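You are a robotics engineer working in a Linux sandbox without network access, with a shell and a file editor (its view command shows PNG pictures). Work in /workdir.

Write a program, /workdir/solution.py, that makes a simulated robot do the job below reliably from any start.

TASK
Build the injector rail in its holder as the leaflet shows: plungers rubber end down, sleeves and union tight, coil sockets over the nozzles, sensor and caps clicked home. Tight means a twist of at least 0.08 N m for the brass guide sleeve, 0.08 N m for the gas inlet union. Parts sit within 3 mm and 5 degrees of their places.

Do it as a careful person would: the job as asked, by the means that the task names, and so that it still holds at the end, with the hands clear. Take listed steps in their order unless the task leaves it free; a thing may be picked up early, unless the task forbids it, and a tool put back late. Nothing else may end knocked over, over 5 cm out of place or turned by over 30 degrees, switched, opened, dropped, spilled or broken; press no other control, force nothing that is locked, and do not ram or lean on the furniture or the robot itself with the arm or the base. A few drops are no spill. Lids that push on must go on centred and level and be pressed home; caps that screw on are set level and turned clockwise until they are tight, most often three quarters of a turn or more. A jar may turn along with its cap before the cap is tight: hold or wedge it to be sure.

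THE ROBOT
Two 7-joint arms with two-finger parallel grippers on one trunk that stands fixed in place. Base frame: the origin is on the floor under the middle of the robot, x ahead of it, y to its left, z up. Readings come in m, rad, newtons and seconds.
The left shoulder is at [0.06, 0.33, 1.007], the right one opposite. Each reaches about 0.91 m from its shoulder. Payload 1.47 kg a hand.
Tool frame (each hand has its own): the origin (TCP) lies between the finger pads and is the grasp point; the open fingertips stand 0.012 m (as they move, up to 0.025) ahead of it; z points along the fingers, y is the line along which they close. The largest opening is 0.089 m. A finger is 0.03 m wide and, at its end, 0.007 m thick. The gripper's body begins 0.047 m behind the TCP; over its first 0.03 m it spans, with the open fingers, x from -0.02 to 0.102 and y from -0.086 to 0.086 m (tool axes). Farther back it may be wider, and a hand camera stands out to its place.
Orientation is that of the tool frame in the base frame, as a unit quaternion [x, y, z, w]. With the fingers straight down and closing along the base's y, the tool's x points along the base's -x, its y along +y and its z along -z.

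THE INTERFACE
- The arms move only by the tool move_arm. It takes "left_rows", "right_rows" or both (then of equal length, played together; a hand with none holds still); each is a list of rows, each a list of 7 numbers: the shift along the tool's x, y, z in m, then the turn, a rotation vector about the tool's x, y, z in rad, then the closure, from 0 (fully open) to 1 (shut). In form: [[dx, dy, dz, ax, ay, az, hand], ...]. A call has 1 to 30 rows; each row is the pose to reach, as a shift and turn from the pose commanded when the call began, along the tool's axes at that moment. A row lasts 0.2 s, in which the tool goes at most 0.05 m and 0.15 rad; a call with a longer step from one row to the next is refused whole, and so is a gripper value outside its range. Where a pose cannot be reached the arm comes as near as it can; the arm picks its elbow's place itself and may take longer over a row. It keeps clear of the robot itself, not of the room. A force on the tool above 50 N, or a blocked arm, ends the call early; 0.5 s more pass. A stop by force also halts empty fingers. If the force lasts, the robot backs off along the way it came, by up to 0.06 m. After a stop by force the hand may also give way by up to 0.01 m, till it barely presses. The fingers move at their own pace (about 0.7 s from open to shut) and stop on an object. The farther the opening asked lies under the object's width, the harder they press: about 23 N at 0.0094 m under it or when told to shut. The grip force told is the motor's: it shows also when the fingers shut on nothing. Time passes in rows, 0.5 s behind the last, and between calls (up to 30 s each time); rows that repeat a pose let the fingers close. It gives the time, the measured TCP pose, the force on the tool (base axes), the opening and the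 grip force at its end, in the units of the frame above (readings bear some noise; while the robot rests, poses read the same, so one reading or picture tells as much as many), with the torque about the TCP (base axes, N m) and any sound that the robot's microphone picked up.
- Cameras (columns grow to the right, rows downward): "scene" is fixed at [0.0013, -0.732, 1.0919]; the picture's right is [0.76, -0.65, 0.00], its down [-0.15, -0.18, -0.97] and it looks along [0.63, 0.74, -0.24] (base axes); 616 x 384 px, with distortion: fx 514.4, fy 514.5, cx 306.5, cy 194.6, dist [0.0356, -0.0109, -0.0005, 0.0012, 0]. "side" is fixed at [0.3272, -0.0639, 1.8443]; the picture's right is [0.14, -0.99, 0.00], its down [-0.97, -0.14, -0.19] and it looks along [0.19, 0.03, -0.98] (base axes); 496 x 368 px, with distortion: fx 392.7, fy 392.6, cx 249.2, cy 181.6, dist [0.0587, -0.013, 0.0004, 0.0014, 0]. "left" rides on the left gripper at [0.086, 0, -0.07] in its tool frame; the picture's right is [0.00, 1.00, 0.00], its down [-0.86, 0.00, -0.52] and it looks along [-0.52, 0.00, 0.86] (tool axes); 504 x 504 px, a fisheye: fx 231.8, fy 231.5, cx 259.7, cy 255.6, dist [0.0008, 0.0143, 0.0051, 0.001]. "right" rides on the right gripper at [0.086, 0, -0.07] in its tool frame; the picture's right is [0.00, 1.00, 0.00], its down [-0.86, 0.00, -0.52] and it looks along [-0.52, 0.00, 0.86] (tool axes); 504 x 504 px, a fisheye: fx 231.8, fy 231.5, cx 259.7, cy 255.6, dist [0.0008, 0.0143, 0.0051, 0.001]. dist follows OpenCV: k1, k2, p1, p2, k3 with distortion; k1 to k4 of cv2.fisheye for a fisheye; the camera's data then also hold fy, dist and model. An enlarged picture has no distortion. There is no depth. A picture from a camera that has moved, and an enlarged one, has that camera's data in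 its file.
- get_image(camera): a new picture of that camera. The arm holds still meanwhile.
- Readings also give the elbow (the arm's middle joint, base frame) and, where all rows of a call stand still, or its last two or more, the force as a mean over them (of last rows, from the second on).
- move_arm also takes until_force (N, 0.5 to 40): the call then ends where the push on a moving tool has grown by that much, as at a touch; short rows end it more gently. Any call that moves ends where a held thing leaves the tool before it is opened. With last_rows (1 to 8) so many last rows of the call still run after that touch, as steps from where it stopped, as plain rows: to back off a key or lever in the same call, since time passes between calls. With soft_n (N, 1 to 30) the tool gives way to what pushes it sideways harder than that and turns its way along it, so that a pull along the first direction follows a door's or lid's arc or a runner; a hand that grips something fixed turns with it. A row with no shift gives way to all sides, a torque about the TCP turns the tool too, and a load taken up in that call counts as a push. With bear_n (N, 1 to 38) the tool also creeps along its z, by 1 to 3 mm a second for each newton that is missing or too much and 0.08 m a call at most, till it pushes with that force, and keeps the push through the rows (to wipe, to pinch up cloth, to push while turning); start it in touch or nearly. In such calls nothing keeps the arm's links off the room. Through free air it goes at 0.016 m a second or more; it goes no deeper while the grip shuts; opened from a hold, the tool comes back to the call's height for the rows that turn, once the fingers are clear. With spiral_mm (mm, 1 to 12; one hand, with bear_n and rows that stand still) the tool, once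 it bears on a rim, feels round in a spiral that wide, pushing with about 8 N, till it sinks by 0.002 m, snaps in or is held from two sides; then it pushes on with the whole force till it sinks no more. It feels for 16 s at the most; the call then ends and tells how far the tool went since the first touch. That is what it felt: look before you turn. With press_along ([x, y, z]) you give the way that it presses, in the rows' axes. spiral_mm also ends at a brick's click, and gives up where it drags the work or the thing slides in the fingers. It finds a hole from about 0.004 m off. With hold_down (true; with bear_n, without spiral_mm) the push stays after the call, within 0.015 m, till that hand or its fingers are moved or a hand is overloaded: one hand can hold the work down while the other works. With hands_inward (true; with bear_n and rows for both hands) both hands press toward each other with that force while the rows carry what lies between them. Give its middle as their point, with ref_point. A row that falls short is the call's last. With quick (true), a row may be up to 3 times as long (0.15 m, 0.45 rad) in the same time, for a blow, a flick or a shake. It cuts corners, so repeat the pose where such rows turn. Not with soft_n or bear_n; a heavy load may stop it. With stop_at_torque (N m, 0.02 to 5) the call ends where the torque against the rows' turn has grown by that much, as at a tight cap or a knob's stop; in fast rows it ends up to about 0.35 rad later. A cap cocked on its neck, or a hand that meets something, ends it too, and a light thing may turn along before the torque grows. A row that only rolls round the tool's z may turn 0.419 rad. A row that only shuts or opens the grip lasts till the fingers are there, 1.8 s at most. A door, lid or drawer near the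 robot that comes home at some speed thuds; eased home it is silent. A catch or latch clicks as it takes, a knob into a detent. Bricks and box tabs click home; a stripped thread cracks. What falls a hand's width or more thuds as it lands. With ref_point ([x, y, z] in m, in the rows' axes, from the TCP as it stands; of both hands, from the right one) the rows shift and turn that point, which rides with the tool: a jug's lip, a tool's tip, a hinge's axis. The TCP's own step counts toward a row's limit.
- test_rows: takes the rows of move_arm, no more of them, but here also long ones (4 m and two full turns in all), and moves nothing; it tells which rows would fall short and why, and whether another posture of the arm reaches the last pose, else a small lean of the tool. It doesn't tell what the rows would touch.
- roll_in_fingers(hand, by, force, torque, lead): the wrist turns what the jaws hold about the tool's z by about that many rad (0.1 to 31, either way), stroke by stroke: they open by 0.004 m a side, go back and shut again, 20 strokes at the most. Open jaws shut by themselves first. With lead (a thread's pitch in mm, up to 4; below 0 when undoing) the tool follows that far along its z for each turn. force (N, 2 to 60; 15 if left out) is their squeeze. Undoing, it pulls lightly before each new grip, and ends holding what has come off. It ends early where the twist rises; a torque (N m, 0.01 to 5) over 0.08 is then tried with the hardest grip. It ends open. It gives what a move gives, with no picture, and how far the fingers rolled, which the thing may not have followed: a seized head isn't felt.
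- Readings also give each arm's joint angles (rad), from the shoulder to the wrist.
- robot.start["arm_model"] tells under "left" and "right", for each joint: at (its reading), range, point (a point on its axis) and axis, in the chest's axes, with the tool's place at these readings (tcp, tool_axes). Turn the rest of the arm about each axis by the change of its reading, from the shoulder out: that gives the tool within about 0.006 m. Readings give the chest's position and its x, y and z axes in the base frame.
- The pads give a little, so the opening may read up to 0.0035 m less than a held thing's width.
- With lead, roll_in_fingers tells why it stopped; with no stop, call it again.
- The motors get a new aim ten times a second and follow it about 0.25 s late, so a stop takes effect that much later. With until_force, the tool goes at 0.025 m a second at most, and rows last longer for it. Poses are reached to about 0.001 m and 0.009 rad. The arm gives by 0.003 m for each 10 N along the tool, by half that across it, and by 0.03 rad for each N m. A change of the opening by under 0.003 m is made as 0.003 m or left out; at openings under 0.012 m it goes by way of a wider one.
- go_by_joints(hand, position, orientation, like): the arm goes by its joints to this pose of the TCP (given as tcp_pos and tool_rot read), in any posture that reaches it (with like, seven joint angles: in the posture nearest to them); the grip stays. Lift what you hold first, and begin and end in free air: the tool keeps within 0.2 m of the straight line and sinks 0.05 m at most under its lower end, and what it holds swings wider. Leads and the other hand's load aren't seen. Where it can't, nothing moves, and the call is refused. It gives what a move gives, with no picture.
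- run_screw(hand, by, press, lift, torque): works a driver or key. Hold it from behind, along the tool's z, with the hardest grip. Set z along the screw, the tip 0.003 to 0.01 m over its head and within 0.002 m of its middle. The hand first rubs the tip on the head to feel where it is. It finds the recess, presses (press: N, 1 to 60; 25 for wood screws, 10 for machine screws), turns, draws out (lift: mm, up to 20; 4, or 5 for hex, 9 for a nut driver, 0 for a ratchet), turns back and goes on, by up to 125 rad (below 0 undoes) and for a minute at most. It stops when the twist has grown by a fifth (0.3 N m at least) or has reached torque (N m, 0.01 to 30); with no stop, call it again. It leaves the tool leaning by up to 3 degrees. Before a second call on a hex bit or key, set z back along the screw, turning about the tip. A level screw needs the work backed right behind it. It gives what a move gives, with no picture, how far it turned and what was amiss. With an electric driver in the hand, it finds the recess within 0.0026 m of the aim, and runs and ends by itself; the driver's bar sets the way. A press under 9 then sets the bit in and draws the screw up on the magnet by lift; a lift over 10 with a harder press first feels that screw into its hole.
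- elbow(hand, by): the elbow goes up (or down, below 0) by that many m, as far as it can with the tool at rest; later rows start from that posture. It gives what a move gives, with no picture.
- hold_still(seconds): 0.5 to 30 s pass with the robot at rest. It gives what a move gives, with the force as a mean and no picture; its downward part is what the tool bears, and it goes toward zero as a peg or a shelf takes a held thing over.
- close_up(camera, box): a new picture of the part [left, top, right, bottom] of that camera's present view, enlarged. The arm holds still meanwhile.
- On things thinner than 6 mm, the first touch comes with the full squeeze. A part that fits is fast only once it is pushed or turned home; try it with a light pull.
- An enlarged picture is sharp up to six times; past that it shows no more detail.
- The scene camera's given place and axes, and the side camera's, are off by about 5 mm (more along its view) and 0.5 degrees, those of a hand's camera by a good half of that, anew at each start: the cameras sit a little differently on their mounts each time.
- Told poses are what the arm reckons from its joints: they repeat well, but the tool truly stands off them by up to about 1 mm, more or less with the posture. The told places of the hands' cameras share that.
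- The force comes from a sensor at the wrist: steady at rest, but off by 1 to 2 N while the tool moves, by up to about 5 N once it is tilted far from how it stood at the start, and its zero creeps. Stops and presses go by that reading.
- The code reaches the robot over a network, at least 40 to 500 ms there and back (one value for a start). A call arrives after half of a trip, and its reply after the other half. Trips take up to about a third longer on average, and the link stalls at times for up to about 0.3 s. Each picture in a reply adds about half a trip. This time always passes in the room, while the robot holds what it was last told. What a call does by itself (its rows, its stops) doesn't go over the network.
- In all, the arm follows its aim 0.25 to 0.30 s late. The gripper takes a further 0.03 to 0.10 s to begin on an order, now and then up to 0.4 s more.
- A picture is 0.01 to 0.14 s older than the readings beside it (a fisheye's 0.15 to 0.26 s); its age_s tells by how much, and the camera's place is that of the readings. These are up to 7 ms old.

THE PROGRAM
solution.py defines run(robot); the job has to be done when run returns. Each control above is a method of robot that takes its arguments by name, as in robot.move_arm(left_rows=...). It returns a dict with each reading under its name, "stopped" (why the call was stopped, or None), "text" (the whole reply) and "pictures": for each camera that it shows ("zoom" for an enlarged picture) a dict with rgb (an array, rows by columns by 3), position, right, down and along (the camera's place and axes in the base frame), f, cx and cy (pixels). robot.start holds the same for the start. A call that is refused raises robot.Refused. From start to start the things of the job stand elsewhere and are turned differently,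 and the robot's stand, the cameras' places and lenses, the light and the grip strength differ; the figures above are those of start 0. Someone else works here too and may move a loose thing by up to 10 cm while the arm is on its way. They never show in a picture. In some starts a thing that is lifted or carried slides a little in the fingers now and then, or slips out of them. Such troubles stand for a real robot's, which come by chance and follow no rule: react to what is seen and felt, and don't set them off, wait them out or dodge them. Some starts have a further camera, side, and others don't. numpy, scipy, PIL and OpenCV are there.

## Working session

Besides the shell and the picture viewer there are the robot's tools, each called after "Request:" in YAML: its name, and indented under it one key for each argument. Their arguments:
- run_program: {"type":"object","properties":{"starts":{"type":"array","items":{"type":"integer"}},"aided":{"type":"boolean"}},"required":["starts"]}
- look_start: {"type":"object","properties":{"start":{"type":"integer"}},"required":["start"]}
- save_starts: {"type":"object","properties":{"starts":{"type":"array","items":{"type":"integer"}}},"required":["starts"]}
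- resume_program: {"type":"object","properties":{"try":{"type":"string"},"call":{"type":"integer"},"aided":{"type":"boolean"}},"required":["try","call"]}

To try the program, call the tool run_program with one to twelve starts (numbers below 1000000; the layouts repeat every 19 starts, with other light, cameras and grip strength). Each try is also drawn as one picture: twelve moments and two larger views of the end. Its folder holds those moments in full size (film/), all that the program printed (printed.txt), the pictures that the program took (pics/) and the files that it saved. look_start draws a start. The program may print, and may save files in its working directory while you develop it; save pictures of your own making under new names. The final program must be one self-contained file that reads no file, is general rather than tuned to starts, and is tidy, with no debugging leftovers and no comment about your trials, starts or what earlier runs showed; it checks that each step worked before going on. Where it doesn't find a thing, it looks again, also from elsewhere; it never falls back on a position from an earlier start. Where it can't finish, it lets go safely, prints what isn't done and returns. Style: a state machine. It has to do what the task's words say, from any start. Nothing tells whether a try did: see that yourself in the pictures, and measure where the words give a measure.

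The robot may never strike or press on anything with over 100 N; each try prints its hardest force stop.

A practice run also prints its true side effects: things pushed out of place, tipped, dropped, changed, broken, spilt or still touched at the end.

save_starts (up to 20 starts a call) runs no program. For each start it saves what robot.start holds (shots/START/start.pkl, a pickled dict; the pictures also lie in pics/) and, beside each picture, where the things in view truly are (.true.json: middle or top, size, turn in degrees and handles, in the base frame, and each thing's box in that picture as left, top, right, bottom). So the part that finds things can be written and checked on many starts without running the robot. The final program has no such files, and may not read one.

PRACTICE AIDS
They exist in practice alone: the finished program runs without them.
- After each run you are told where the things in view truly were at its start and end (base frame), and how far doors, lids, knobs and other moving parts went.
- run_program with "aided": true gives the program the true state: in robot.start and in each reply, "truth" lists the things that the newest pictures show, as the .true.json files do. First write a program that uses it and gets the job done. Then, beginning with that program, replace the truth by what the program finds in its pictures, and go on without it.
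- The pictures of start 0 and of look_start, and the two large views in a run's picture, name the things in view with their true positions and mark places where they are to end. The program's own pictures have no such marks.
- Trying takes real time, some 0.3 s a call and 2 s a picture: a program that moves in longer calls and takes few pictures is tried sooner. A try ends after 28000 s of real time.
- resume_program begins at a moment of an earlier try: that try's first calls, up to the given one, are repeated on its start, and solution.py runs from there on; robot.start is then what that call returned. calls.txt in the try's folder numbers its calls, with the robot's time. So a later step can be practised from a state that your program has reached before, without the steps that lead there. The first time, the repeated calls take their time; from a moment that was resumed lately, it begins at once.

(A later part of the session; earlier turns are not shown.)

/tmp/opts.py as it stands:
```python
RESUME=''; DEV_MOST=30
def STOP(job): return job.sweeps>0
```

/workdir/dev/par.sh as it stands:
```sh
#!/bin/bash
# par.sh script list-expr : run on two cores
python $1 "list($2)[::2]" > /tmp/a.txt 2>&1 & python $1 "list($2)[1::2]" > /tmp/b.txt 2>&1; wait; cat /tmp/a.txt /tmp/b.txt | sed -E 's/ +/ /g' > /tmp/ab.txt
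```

```bash
cd /workdir && cat src/i_job.py src/z_run.py; cat dev/b.sh dev/harness.py
```

```text
# ---------------------------------------------------------------- the job

TIGHTENING_TWIST, THREAD_PITCH = 0.13, 1.5
MOST_SETBACKS, MOST_TRANSFERS = 40, 130
SEARCH_SPOTS = grid((0.42, 0.6, 0.78), np.arange(-0.45, 0.46, 0.18), [0.0])
SWEEP_SHIFTS = ((0, 0, 0), (0.07, 0.09, 0), (-0.05, -0.09, 0))
TROUBLES = (Setback, ArithmeticError, LookupError, RuntimeError, ValueError, cv2.error)


class State(Enum):
    SURVEY = auto()
    PLAN = auto()
    SEARCH = auto()
    APPROACH = auto()
    GRASP = auto()
    PUT_DOWN = auto()
    ALIGN = auto()
    INSERT = auto()
    FASTEN = auto()
    VERIFY = auto()
    RECOVER = auto()
    INSPECT = auto()
    FINISH = auto()
    DONE = auto()


class Job:
    """The state machine. Each state is a method of the same name, which gives the next state."""

    def __init__(self, robot):
        self.robot, self.scene, readings = robot, Scene(), dict(robot.start)
        self.hands = [Hand(robot, hand, readings, self.scene) for hand in HANDS]
        self.planner = Planner(self.scene, self.hands)
        self.state, self.hand = State.SURVEY, self.hands[0]
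        self.transfer = self.last_seen = None
        self.fastened = False
        self.setbacks = self.transfers = self.sweeps = self.inspections = 0

    def advance(self):
        """Runs the present state. After a setback the job recovers, unless there have been too many."""
        try:
            self.state = getattr(self, self.state.name.lower())()
        except (*TROUBLES, self.robot.Refused) as trouble:
            print(f"{self.state.name.lower()}: {trouble}")
            self.learn_from(trouble)
            self.state = State.RECOVER if self.setbacks < MOST_SETBACKS else State.FINISH

    def learn_from(self, trouble):
        """Forgets where a lost part was, and bans the pose that did not work, unless a part merely slipped."""
        self.setbacks += 1
        if isinstance(trouble, Lost):
            self.scene.things = [thing for thing in self.scene.things if thing is not trouble.thing]
            self.last_seen = trouble.thing.middle
        if isinstance(trouble, Slipped):
            return
        if self.state in (State.APPROACH, State.GRASP):
            self.planner.banned.append((self.hand, self.transfer.grip.tool(self.transfer.thing)))
        elif self.state in (State.PUT_DOWN, State.ALIGN):
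            self.planner.banned.append((self.hand, self.transfer.tool_at_goal))

    def use(self, hand):
        """Clears the bench for one hand, and has that hand start out in an easy posture."""
        if hand is not self.hand or hand.twist > 0.8:
            self.hand.park()
            self.hand = hand

    # ------------------------------------------------------------ finding out what to do

    def survey(self):
        """Calibrates the cameras and finds all things on the bench."""
        scene, views = self.scene, []
        scene.things.clear()
        for hand in self.hands:
            hand.park()
        for self.hand in self.hands:
            own = self.hand.survey(-0.015 * min(self.setbacks, 4) * EX)
            self.hand.park()
            self.hand.eye.calibrate(own)
            views += own
        scene.outline_bench(views)
        scene.find_leaflet(views)
        scene.explain(views)
        scene.search(views, (HOLDER, BLOCK, RAIL))
        scene.outline_clutter(views)
        scene.search(views, SMALL_PARTS)
        if not scene.all(HOLDER) or not scene.all(LEAFLET):
            scene.bench = None
            raise Setback("the holder or the leaflet is not to be seen")
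        self.last_seen = scene.all(HOLDER)[0].middle
        return State.SEARCH

    def look_round(self, spot, border):
        """Looks for the missing parts round a spot, and gives the places of doubtful finds."""
        scene = self.scene
        self.use(min(self.hands, key=lambda hand: np.linalg.norm(spot - hand.shoulder) - 0.1 * (hand is self.hand)))
        self.hand.closure = 0.0
        views = self.hand.views_round(spot, max(kind.shape.radius for kind in scene.missing()) + border)
        if not views:
            return []
        scene.forget_moved(views)
        scene.explain(views)
        return scene.search(views, KINDS, SURE - 0.04 * self.sweeps, anyhow=True)

    def search(self):
        """Looks for missing parts, first where one was last seen and then ever farther from there.
        A doubtful find gets a closer look."""
        spots = SEARCH_SPOTS + SWEEP_SHIFTS[self.sweeps] if self.sweeps < len(SWEEP_SHIFTS) else []
        spots, examined = sorted(spots, key=lambda spot: np.linalg.norm(spot - self.last_seen)), []
        for spot in [self.last_seen * (1, 1, 0), *spots]:
            for doubt in self.look_round(spot, 0.12)[:3] if self.scene.missing() else ():
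                if self.scene.missing() and all(np.linalg.norm(doubt - other) > 0.03 for other in examined):
                    examined.append(doubt)
                    self.look_round(doubt, 0.04)
        if not self.scene.missing() or not spots:
            return State.PLAN
        self.sweeps += 1
        return State.SEARCH

    def plan(self):
        """Chooses the next transfer for the first step of the leaflet that is not done."""
        seats = [seat for seat in self.scene.seats if not seat.part]
        if not seats:
            return State.INSPECT
        self.transfers += 1
        self.transfer = self.planner.next_transfer([seat for seat in seats if seat.kind is seats[0].kind])
        if self.transfers < MOST_TRANSFERS and self.transfer:
            return State.APPROACH
        if self.transfers < MOST_TRANSFERS and self.planner.banned:
            self.planner.banned.clear()
            return State.PLAN
        print(f"There is no way to bring a {seats[0].kind.name} to its seat.")
        return State.FINISH

    # ------------------------------------------------------------ taking a part and putting it down

    def approach(self):
        """Goes over the part and measures it and its neighbours afresh."""
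        part, grip = self.transfer.thing, self.transfer.grip
        self.use(hand := grip.hand)
        planned = grip.tool(part)
        hand.closure = closure_for(grip.opening)
        hand.travel(planned.shifted(UP * STANDOFF))
        neighbours = list(self.scene.blockers(hand_shape(grip.opening), planned, 8 * MM, [part]))
        views = [hand.look_at(part, 35 * MM if neighbours else 10 * MM)]
        if not hand.measure(part, views):
            raise Lost(part, "is not where it was")
        if hand.turn_round(part, views):
            return State.PLAN
        if any(thing.kind is HOLDER or thing in self.scene.built() for thing in neighbours):
            hand.measure_work(views)
        for thing in neighbours:
            if thing.kind is BLOCK or thing in self.scene.loose():
                hand.measure(thing, views)
        self.planner.begin(part)
        grip.opening = self.planner.opening_for(grip, part, grip.tool(part))
        if grip.opening:
            return State.GRASP
        self.planner.banned.append((hand, planned))
        return State.PLAN

    def grasp(self):
        """Lowers the fingers round the part, shuts them and lifts it, unless it is in its seat already."""
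        hand, part, grip, seat = self.hand, self.transfer.thing, self.transfer.grip, self.transfer.seat
        tool = grip.tool(part)
        hand.closure, hand.sounds = closure_for(grip.opening), ""
        hand.feel(tool.shifted(UP * 0.8 * STANDOFF), tool, force=6, step=5 * MM)
        if not hand.is_at(tool):
            raise Setback(f"something is in the way of the fingers at a {part.kind.name}")
        hand.measure(part, [hand.look_at(part)])
        hand.grasp(part, grip)
        if seat and seat.holds(part):
            return State.INSERT
        hand.rise(STANDOFF)
        return State.ALIGN if seat else State.PUT_DOWN

    def put_down(self):
        """Sets the load on its spot on the bench, lets go and makes sure that it stays as it was set."""
        hand, part, goal = self.hand, self.hand.load, self.transfer.goal
        hand.travel(self.transfer.tool_at_goal.shifted(UP * 0.025))
        seen = hand.measure_load([hand.look_at(part)])
        tool = hand.pose.turned(shortest_turn(part.pose.R @ goal.R[2], UP), part.middle)
        tool = tool.shifted(-UP * hand.lowest(tool))
        hand.feel(tool.shifted(UP * 8 * MM), tool.shifted(-UP * 3 * MM), force=4, step=3 * MM)
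        if hand.lowest(hand.pose) > 2 * MM:
            hand.feel(tool.shifted(-UP * 3 * MM), force=6, step=3 * MM)
        if seen and hand.lowest(hand.pose) > 3 * MM:
            raise Setback(f"something is in the way under a {part.kind.name}")
        hand.release(14 * MM)
        part.pose = part.settled().pose
        hand.rise(STANDOFF)
        views = [hand.look_at(part)]
        if not hand.measure(part, views):
            raise Lost(part, "did not stay as it was set down")
        hand.turn_round(part, views)
        return State.PLAN

    # ------------------------------------------------------------ fitting a part

    def tool_over_seat(self, height):
        return self.transfer.seat.pose_for(self.hand.load, height) @ self.hand.hold.inverse()

    def check_load(self, views):
        if not self.hand.measure_load(views):
            raise Setback(f"the {self.hand.load.kind.name} cannot be made out in the fingers")

    def views_of_seat(self):
        """Pictures of the part together with what it goes into."""
        hand, part, seat = self.hand, self.transfer.thing, self.transfer.seat
        mouth = seat.pose.p + UP * min(seat.depth, 16 * MM)
        views = [hand.eye.close_view((mouth + 2 * part.middle) / 3, part.shape.radius + 18 * MM)]
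        if seat.kind is RAIL:
            views.append(hand.eye.close_view(part.middle + hand.pose.R[:, 0] * 0.1, 0.045))
        return views

    def measure_holder(self):
        """The rail would hide its holder, so the hand measures that from beside it."""
        hand, holder = self.hand, self.scene.all(HOLDER)[0]
        hand.travel(hand.raised(self.transfer.tool_at_goal.shifted(-0.08 * EX), CLEARANCES[0]))
        views = [hand.eye.close_view(holder.middle + hand.pose.R[:, 0] * along, 0.07) for along in (0.11, 0.02, -0.08)]
        if not hand.measure_work(views):
            raise Setback("the holder cannot be made out")

    def align(self):
        """Brings the load over its seat, correcting by the camera on the way down."""
        hand, seat = self.hand, self.transfer.seat
        if seat.kind is RAIL:
            self.measure_holder()
        hand.travel(self.transfer.tool_at_goal.shifted(UP * (seat.depth + HOVER)))
        for look in range(4):
            views = self.views_of_seat()
            self.check_load(views)
            if seat.kind is not RAIL and not hand.measure_work(views):
                raise Setback(f"the seat of the {seat.name} cannot be made out")
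            aside, _, angle = seat.misses(hand.load)
            if look and aside < 1.5 * MM and angle < np.radians(1.5):
                return State.INSERT
            tool = self.tool_over_seat(seat.depth + 5 * MM)
            hand.go(Pose((*tool.p[:2], max(tool.p[2], hand.pose.p[2])), tool.R), tool)
        raise Setback(f"the {seat.name} does not come to rest over its seat")

    def insert(self):
        """Lowers the load into its seat; where it catches on a rim, feels round for the way in."""
        hand, part, seat = self.hand, self.hand.load, self.transfer.seat
        start = self.tool_over_seat(min(seat.misses(part)[1], seat.depth + 2 * MM))
        beyond = (8 if seat.fastening == "screw" else 4) * MM
        touched = hand.feel(start, self.tool_over_seat(seat.slack - beyond), force=5)
        tolerance = min(3 * MM, (seat.depth - seat.slack) / 4.5)
        for _ in range(5):
            self.check_load([hand.look_at(part)])
            left = seat.misses(part)[1] - seat.slack
            if left < tolerance:
                return State.FASTEN
            if touched:
                hand.spiral(8)
                touched, tolerance = False, max(tolerance, 2 * MM)
            else:
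                hand.rise(2 * MM)
                touched = hand.feel(hand.pose.shifted(-UP * (left + 6 * MM)), force=5)
        raise Setback(f"the {seat.name} does not go in")

    def fasten(self):
        """Screws or clicks the part home, and lets go of it."""
        hand, part, seat = self.hand, self.hand.load, self.transfer.seat
        self.fastened = {"screw": self.screw_tight, "click": self.click_home, None: lambda: True}[seat.fastening]()
        hand.release(7 * MM)
        part.pose = seat.pose_for(part)
        hand.rise(part.top + 12 * MM - hand.lowest(hand.pose))
        return State.VERIFY

    def screw_tight(self):
        self.hand.load = None
        for twist in (TIGHTENING_TWIST, TIGHTENING_TWIST, 0.1):
            reply = self.hand.call("roll_in_fingers", hand=self.hand.hand, by=25.0, torque=twist, lead=THREAD_PITCH)
            if reply["stopped"]:
                return "rose" in reply["stopped"]
        return False

    def click_home(self):
        """Presses ever harder until the click is heard: first with the part held, then on its top."""
        hand, part = self.hand, self.hand.load

        def press(*forces):
            for force in forces:
                if "snap" not in hand.sounds:
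                    hand.feel(hand.pose.shifted(-UP * 0.02), force=force, step=2 * MM)
            return "snap" in hand.sounds

        if press(15, 22):
            return True
        hand.release(7 * MM)
        part.pose = self.transfer.seat.pose_for(part, self.transfer.seat.slack)
        hand.rise(part.top + 8 * MM - hand.lowest(hand.pose))
        hand.set_opening(0.0)
        hand.go(Pose((*part.middle[:2], part.top + finger_tip(0.0) + 4 * MM), hand.pose.R))
        clicked = press(15, 24, 33)
        hand.rise(8 * MM)
        return clicked

    def is_home(self, seat, part, views):
        """Measures a part in its seat and tells whether it sits as it should."""
        spins = (0, 0.35, 0.7) if seat.fastening == "screw" else (0,)
        starts = [seat.pose_for(part, height) @ Pose(R=turn(UP * spin)) for height in (0, 5 * MM) for spin in spins]
        if not self.hand.measure(part, views, IN_A_SEAT, starts, reach=4 * MM):
            seat.part = None
            raise Lost(part, "is not in its seat")
        self.hand.turn_round(part, views)
        aside, height, angle = seat.misses(part)
        return aside < seat.play and abs(height) < 2 * MM and angle < np.radians(2 if seat.kind is RAIL else 3.5)

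    def verify(self):
        part, seat = self.transfer.thing, self.transfer.seat
        views = self.views_of_seat()
        if seat.kind is not RAIL:
            self.hand.measure_work(views)
        if not self.is_home(seat, part, views) or not self.fastened:
            raise Setback(f"the {seat.name} is not home")
        seat.take(part)
        return State.PLAN

    def inspect(self):
        """Looks over the finished rail; a part that does not sit as it should is fitted anew."""
        self.inspections += 1
        rail = self.scene.all(RAIL)[0]
        self.hand.closure = 0.0
        views = self.hand.views_round(rail.middle, rail.shape.radius)
        self.hand.measure_work(views)
        for seat in self.scene.seats:
            if seat.kind in (COIL, CAP, SENSOR, UNION) and not self.is_home(seat, seat.part, views):
                print(f"inspect: the {seat.name} has shifted")
                seat.part = None
        return State.PLAN if len(self.scene.built()) < len(self.scene.seats) and self.inspections < 3 else State.FINISH

    # ------------------------------------------------------------ when things go wrong, and at the end

    def recover(self):
        """Backs off; a part that is still held goes back onto the bench for a fresh grip."""
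        hand = self.hand
        hand.rise(3 * MM)
        hand.feel(hand.pose.shifted(UP * max(0.0, 0.1 - hand.lowest(hand.pose))), force=8, step=5 * MM)
        if self.scene.bench is None:
            return State.SURVEY
        if not hand.load:
            return State.SEARCH
        self.planner.begin(load := hand.load)
        for swing, anyhow in ((load.settling, False), (np.eye(3), True)):
            for self.transfer in self.planner.put_downs(load, self.transfer.grip, hand.pose, swing, load.middle, anyhow):
                return State.PUT_DOWN
        return State.FINISH

    def finish(self):
        """Lets go safely, takes the hands clear and says what is not done."""
        hand = self.hand
        with suppress(*TROUBLES, self.robot.Refused):
            if hand.load:
                hand.feel(hand.pose.shifted(-UP * (hand.lowest(hand.pose) + 2 * MM)), force=4)
                hand.release(14 * MM)
                hand.rise(2 * STANDOFF)
        with suppress(*TROUBLES, self.robot.Refused):
            hand.park()
        undone = [seat.name for seat in self.scene.seats if not seat.part]
        print("Not done: " + ", ".join(undone) if undone else "The injector rail is built.")
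        return State.DONE


def run(robot):
    job = Job(robot)
    while job.state is not State.DONE:
        job.advance()
#!/bin/bash
# b.sh [resume pickle] [stop expr] [most setbacks]
cd /workdir; echo "RESUME='$1'; DEV_MOST=${3:-8}
def STOP(job): return ${2:-False}" > /tmp/opts.py; dev/build.sh /tmp/opts.py dev/trace.py $4
np.set_printoptions(precision=2,suppress=True,linewidth=170)
class Counting:
    def __init__(s,robot,n=0): s.robot=robot; s.n=n; s.start=robot.start; s.Refused=robot.Refused; s.log=open('calls.log','a')
    def __getattr__(s,name):
        a=getattr(s.robot,name)
        def f(**k):
            s.n+=1; r=a(**k)
            if name not in('close_up','get_image'): print(s.n,name,{q:(len(v) if q.endswith('rows') else v) for q,v in k.items()},'|',r['text'].replace('\n',' ; '),file=s.log,flush=True)
            return r
        return f
def said(r):
    t=[l for l in r['text'].split('\n') if not l.startswith(('left_','right_','chest','time'))]
    return ' '.join(t)
```

```bash
cd /workdir && cat dev/lib.py | head -40; cat dev/build.sh; cat dev/trace.py; time timeout 560 dev/par.sh dev/t4.py "range(19)"; sort -n /tmp/ab.txt
```

```text
import sys,os,glob,pickle,time,json
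os.environ['OMP_NUM_THREADS']='1'; os.environ['OPENBLAS_NUM_THREADS']='1'
for f in sorted(glob.glob('/workdir/src/[a-y]_*.py')): exec(compile(open(f).read(),f,'exec'))
sys.path.insert(0,'/workdir/dev'); from mont import mont
np.set_printoptions(precision=2,suppress=True,linewidth=170)
class FakeArm:
    def __init__(s,st,h): s.hand=h; s.bench=0.74; s.width=0.0888; s.st=st
    def told_pose(s): return Pose(s.st[s.hand+'_tcp_pos'],Rotation.from_quat(s.st[s.hand+'_tool_rot']).as_matrix())
def load(n,recal=False):
    st=pickle.load(open(f'/workdir/shots/{n}/start.pkl','rb')); L=pickle.load(open(f'/workdir/data/s{n}/log.pkl','rb'))
    es={h:Eye(FakeArm(st,h),st['pictures'][h]) for h in HANDS}; V=[View(p,es[p['hand']]) for p in L]
    fn=f'/workdir/data/s{n}/cal2.pkl'
    if recal or not os.path.exists(fn):
        for h in HANDS: es[h].calibrate([v for v in V if v.eye is es[h]])
        pickle.dump({h:(e.correction.p,e.correction.R,e.arm.bench,e.bench_tint) for h,e in es.items()},open(fn,'wb'))
    for h,(p,R,b,t) in pickle.load(open(fn,'rb')).items(): es[h].correction=Pose(p,R); es[h].arm.bench=b; es[h].bench_tint=t
    for v in V: v.forget('pose','tool')
    return V
def truth(n):
    T={}
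    for f in glob.glob(f'/workdir/shots/{n}/pics/*.true.json'):
        for t in json.load(open(f))['things']: T[(t['name'],*t['centre'])]=t
    return list(T.values())
exec(open('/workdir/dev/pk.py').read())
exec(open('/workdir/dev/replay.py').read())
#!/bin/bash
# usage: build.sh [dev script]
cd /workdir
cat src/[a-y]_*.py > solution.py
if [ -n "$1" ]; then cat dev/pk.py dev/harness.py "$@" >> solution.py; fi
python -m py_compile solution.py && echo built $(wc -l < solution.py)
LOG=open('trace.txt','a'); NSHOT=[0]; JOB=[None]; LAST=[]
def log(*a): print(*a,file=LOG,flush=True)
def show(p): return '%s %s'%(p.p/MM,np.degrees(turn_vector(p.R)))
_fit=fit_edges
def fit_edges(thing,views,*a,**k):
    r=_fit(thing,views,*a,**k); LAST.append(r); return r
def shot(views,things,name):
    for v in views[:3]:
        cv2.imwrite('%04d_%s_%s.jpg'%(JOB[0].robot.n,name,NSHOT[0]),cv2.cvtColor(draw(v,things),cv2.COLOR_RGB2BGR),[1,85]); NSHOT[0]+=1
_measure=Hand.measure
def measure(s,thing,views,*a,**k):
    LAST.clear(); old=Thing(thing.kind,thing.pose); r=_measure(s,thing,views,*a,**k); best=max(LAST,key=lambda x:x[1])
    log('    measure',thing.kind.name,'load' if thing is s.load else '','share %.2f'%best[1],'n',len(LAST),'first %.2f'%LAST[0][1],'d',(thing.middle-old.middle)@s.pose.R/MM,np.degrees(turn_vector(thing.pose.R@old.pose.R.T))@s.pose.R)
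    shot(views,[best[0]],JOB[0].state.name.lower()+'_'+thing.kind.name); return r
Hand.measure=measure
_work=Hand.measure_work
def measure_work(s,views):
    LAST.clear(); H=s.scene.all(HOLDER)[0]; old=H.pose; r=_work(s,views); log('    work share %.2f'%LAST[0][1],show(old.inverse()@H.pose))
    if not r: shot(views,s.scene.built() or [H],'workfail')
    return r
Hand.measure_work=measure_work
_call=Hand.call
def call(s,control,**a):
    try: return _call(s,control,**a)
    finally:
        r=s.readings; j=JOB[0]; t=said(r).split('] ',1)[-1] if 'joints allow' in said(r) else said(r)
        t=re.sub(r'stopped in row \d+ \(\w+ hand\): the force on the tool changed.*tool got','TOUCH',re.sub(r'\w+ joints allow.*?\]','',t))
        seat=j.transfer.seat if j.transfer else None
        if len(t.strip())>16 or 'TOUCH' in t or 'heard' in t or j.state in(State.INSERT,State.FASTEN):
            log('    ',j.robot.n,control,{k:v for k,v in a.items() if not k.endswith('rows') and k!='hand'},t[:260],'w%.1f'%(s.width/MM),s.reading('wrist_force'),show(seat.pose_for(s.load).inverse()@s.load.pose) if seat and s.load else '')
Hand.call=call
_search=Scene.search
def search(s,views,kinds,*a,**k):
    n=len(s.things); d=_search(s,views,kinds,*a,**k)
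    if JOB[0] and JOB[0].state is State.SEARCH: log('    found',[(t.kind.name,t.middle,round(np.degrees(t.tilt))) for t in s.things[n:]],'doubts',d[:2] if s.missing() else ''); shot(views,s.things[n:],'search')
    return d
_anyhow=Scene.finds_anyhow
def anyhow(s,kind,views):
    r=_anyhow(s,kind,views)
    if r: b=max(r,key=lambda f:f[0]); log('    anyhow %.2f'%b[0],b[1].middle,round(np.degrees(b[1].tilt)))
    return r
Scene.finds_anyhow=anyhow
_onrail=Scene.finds_on_rail
def onrail(s,kind,views):
    r=_onrail(s,kind,views)
    if r: b=max(r,key=lambda f:f[0]); log('    onrail %.2f'%b[0],b[1].middle,round(np.degrees(b[1].tilt)))
    return r
Scene.finds_on_rail=onrail
Scene.search=search
_forget=Scene.forget_moved
def forget(s,views):
    old=list(s.things); _forget(s,views)
    if len(old)>len(s.things): log('    forgot',[(t.kind.name,t.middle) for t in old if t not in s.things])
Scene.forget_moved=forget
_can=Arm.can_follow
def can(s,c):
    r=s.robot.test_rows(**s.rows(c))['text']
    if 'every row' not in r: log('    test_rows',len(c),r[:150],s.reading('joint angles'))
    return 'every row' in r
Arm.can_follow=can
import re,builtins
def print(*a,**k):
    e=__import__('sys').exc_info()[1]
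    if e is not None and not isinstance(e,Setback): builtins.print('EXC',__import__('traceback').format_exc()[-900:],file=LOG,flush=True)
    builtins.print(*a,**k)
    if 'file' not in k: builtins.print('!!',*a,file=LOG,flush=True)
def run(robot):
    t0=time.time()
    if 'arm_model' in robot.start and robot.start['time']==0 or not RESUME: job=Job(Counting(robot))
    else:
        job=undump(RESUME,Counting(robot,int(RESUME.split('ck')[-1][:-4]))); job.hands[0].readings.update(robot.start)
    JOB[0]=job
    if 'HACK' in globals(): HACK(job)
    while job.state is not State.DONE:
        if job.state in(State.PLAN,State.SEARCH,State.ALIGN,State.INSERT,State.RECOVER): dump(job,'ck%d.pkl'%job.robot.n)
        tr=job.transfer
        log(job.state.name,'call',job.robot.n,'t %.0f real %.0f'%(job.hand.readings['time'],time.time()-t0),*([tr.thing.kind.name,tr.thing.middle,'tilt %.0f'%np.degrees(tr.thing.tilt),tr.grip.hand.hand,'jaws',tr.grip.jaws,'lean %.0f'%np.degrees(tr.grip.lean)+(' skew %.1f'%tr.grip.skew if tr.grip.skew else ''),'open %.1f'%(tr.grip.opening/MM),'->',tr.seat.name if tr.seat else tr.goal.p] if job.state is State.APPROACH else []))
        job.advance()
        if job.setbacks>DEV_MOST or STOP(job): print('dev stop'); break
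    print('real %.0f s, cpu %.0f s'%(time.time()-t0,time.process_time()))
0 t 22 [] [] tilts clutter 1
1 t 22 [] [] tilts clutter 1
2 t 22 [] [] tilts clutter 1
3 t 23 [] [('sleeve', array([ 0.77, -0.02, 0.01]), 2.7, 1)] tilts clutter 1
4 t 24 [] [('coil', array([0.63, 0.01, 0.02]), 2.9, 0), ('cap', array([ 0.77, -0.05, 0.01]), 3.6, 0)] tilts clutter 0
5 t 24 [] [] tilts clutter 1
6 t 27 [] [] tilts clutter 1
7 t 25 [] [] tilts clutter 1
8 t 27 [] [('coil', array([ 0.74, -0.02, 0.02]), 2.6, 0)] tilts clutter 0
9 t 23 [] [('plunger', array([0.65, 0.22, 0.01]), 1.0, 90)] tilts plu90 clutter 1
10 t 31 [] [('plunger', array([0.66, 0.24, 0.01]), 1.7, 91)] tilts plu90 clutter 1
11 t 21 [] [] tilts clutter 1
12 t 25 [] [] tilts clutter 1
13 t 23 [] [('coil', array([ 0.77, -0.05, 0.02]), 2.6, 0)] tilts clutter 1
14 t 25 [] [] tilts clutter 1
15 t 21 [] [] tilts clutter 1
16 t 16 [] [('plunger', array([0.82, 0.29, 0.01]), 1.1, 91), ('plunger', array([0.68, 0.12, 0.01]), 1.0, -89), ('sleeve', array([ 0.67, -0.45, 0.01]), 1.6, -5)] tilts plu90 plu90 clutter 0
17 t 22 [] [] tilts clutter 1
18 t 19 [] [] tilts clutter 1
real	3m57.880s
user	7m15.002s
sys	0m2.753s
```

```bash
cd /workdir && time timeout 570 dev/par.sh dev/t6.py "range(19)"; sort -n /tmp/ab.txt | cut -c1-420
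```

```text
0 t5 rai: l; plu: l; l; l; l; sle: r(3,-25,71) r; r(1,-40,56) l; l(0,-35,61) l; r(3,-25,71) l; sen: l(2,-25,65) l; uni: r(2,10,10) r(1,55,42) r; coi: r; l; l; r(0,0,0) l; cap: l; l; l; l(0,20,20) r;
1 t12 rai: l; plu: l; l; l; l(0,0,0) r; sle: r(3,-25,71) r; r(0,10,10) r(0,50,46) r; r(0,0,0) r(3,-30,66) r; r(0,0,0) r(0,50,46) r; sen: l(0,0,0) r(2,-40,50) r; uni: r(2,0,0) l(1,55,42) r; coi: r; l; r; l(0,-20,20) r; cap: r; l; r(0,35,35) r; r(0,10,10) r;
2 t7 rai: l; plu: l; l; l; l; sle: r(1,-40,56) r; r(0,-35,61) r; r(3,-30,66) r; r(4,10,10) l(1,-40,56) l; sen: l(0,0,0) l(2,-40,50) l; uni: l(2,10,10) l(1,55,42) l; coi: l; l; l; l(1,10,10) l; cap: l; l; l; r;
3 t10 rai: l; plu: l; l; l(0,10,10) l; l(0,10,10) l; sle: l(1,-40,56) l; r(0,30,30) r(1,-40,56) r; r(4,20,20) l(1,-40,55) l; r(4,25,25) l(0,50,46) l; sen: l(0,0,0) l(2,-35,55) l; uni: r(2,0,0) r(1,55,42) r; coi: r; l; l; r(0,35,35) l; cap: l; l; r; r(0,0,0) l;
4 t17 rai: [coi]r(0,0,0) r; plu: l; l(0,0,0) r; l(0,0,0) r; l(0,0,0) r; sle: r(1,-40,56) r; r(1,-40,56) r; r(0,0,0) l(0,-35,61) l; r(0,10,10) r(1,-40,56) r; sen: l(0,55,35) l; uni: r(2,10,10) r(1,55,42) r; coi: r; r; r; l; cap: l; l(0,20,20) r; r(0,20,20) r; l(0,0,0) r;
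5 t9 rai: l; plu: l; l; l; l(1,65,65)! l; sle: l(0,-35,61) l; r(1,-40,56) r; r(0,-35,61) l; l(0,10,10) l(1,-40,55) l; sen: l(2,-35,55) l; uni: r(1,55,42) r; coi: l; l; r; r(0,0,0) l; cap: l; l; l; r(0,-20,20) r;
6 t4 rai: [plu]l(0,0,0) l; plu: l; l; l; l; sle: r(0,-35,60) r; r(0,-35,61) r; r(0,-35,61) l; l(0,-35,61) l; sen: l(2,-40,50) l; uni: l(1,55,42) l; coi: l; l; l; l; cap: l; l; l; r;
7 t4 rai: l; plu: l; l; l; l(0,10,10) l; sle: r(0,50,46) r; r(3,-25,71) r; l(1,-40,56) l; r(0,0,0) r(0,50,46) r; sen: l(2,-40,50) l; uni: r(1,55,42) r; coi: r; l; l; l(0,20,20) l; cap: r; r; l; l;
8 t13 rai: r; plu: r; l; l; l(0,0,0) r; sle: r(3,-35,61) r; r(0,0,0) r(0,50,46) r; r(0,0,0) r(0,50,46) r; r(0,-10,10) l(1,-40,55) l; sen: l(0,-5,5 o-450) l(2,-40,50) l; uni: r(1,55,42) r; coi: r; r; r; r(0,25,25) r; cap: r; r; r; r(0,-35,35) r;
9 t4 rai: l; plu: l; l; l; l(0,50,40) l; sle: l(0,-35,61) l; r(0,-35,61) r; r(1,-40,56) r; r(0,-40,56) l; sen: l(3,10,10 o-750) l(2,-35,55) l; uni: l(1,55,42) l; coi: r; l; r; l; cap: l; l; r; l;
10 t3 rai: r; plu: l; l; l; r(0,50,40) r; sle: l(0,50,46) l; r(1,-40,55) r; r(1,-40,56) r; r(3,20,20) r(0,-35,61) r; sen: l(0,55,35) l; uni: r(2,0,0) l(1,55,42) r; coi: r; r; l; r; cap: l; l; r; r;
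11 t6 rai: l; plu: l; l; l; l; sle: r(0,50,46) l; r(1,-40,56) l; r(0,50,46) l; r(0,0,0) l(1,-40,56) l; sen: [cap]l(0,50,50) l(3,25,25) l(2,-40,50) l; uni: r(3,45,45) l(1,55,42) l; coi: l; l; l(0,20,20) l; r(1,10,10) l; cap: l; l; r(0,0,0) l; r(0,0,0) l;
12 t3 rai: l; plu: l; l; l; l; sle: r(0,50,46) r; r(3,-25,71) r; r(0,-35,61) l; r(0,50,46) l; sen: l(2,-25,65) l; uni: r(1,55,42) r; coi: l; l; l(0,20,20) l; l(0,20,20) l; cap: l; r; r; l;
13 t6 rai: r; plu: l; l; l; l; sle: r(3,-25,71) r; r(0,50,46) r; l(0,-35,60) l; r(0,-10,10) l(1,-40,55) l; sen: l; uni: l(3,10,10 o-750) r(1,55,42) r; coi: r; l; l; l(1,35,35) l; cap: r; r; l; l(0,10,10) l;
14 t6 rai: l; plu: l; l; l; l; sle: r(3,-30,66) r; r(3,-30,66) r; l(0,-40,56) l; l(0,10,10) l(1,-40,56) l; sen: l(0,0,0) r(2,-40,50) l; uni: r(2,-10,10) r(1,55,42) r; coi: l; l; l; r; cap: r; r; l; r;
15 t6 rai: r; plu: l; l; l; l; sle: l(0,50,46) l; r(0,50,46) r; r(0,-10,10) l(1,-40,56) l; r(0,10,10) r(0,50,45) r; sen: l(0,0,0) l(2,-35,55) l; uni: r(1,55,42) r; coi: r; l; r; l; cap: l; l; r; l;
16 t7 rai: r; plu: l; l(0,50,40) r; l(0,10,10) r; l(0,25,25) l(0,-35,55) r; sle: r(0,50,46) r; r(0,50,46) r; r(0,35,35) r(1,-40,56) r; r(0,20,20) r(0,50,46) r; sen: l(0,-25,25) l(0,55,35) l; uni: r(2,0,0) l(1,55,42) r; coi: r; r; l; r(1,20,20) r; cap: l; r; r; l(0,0,0) r;
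17 t10 rai: r; plu: l; l; l; l; sle: l(1,-40,55) l; r(0,-35,61) r; r(0,0,0) r(3,-25,70) r; r(0,0,0) r(3,-30,65) r; sen: l(2,-25,65) l; uni: l(1,55,42) l; coi: l; l; l; l; cap: l; l; r; l;
18 t12 rai: l; plu: l; l; l; l; sle: r(0,50,46) r; r(0,-35,61) r; l(0,25,25) l(1,-40,55) l; l(0,10,10) l(0,50,46) l; sen: l(0,0,0) l(2,-25,65) l; uni: r(1,55,42) r; coi: r; r; l; r; cap: r; r; l; l;
real	1m18.291s
user	2m23.844s
sys	0m0.312s
```

```bash
cd /workdir && dev/b.sh "" "job.sweeps>1" 14
```

```text
built 2301
```

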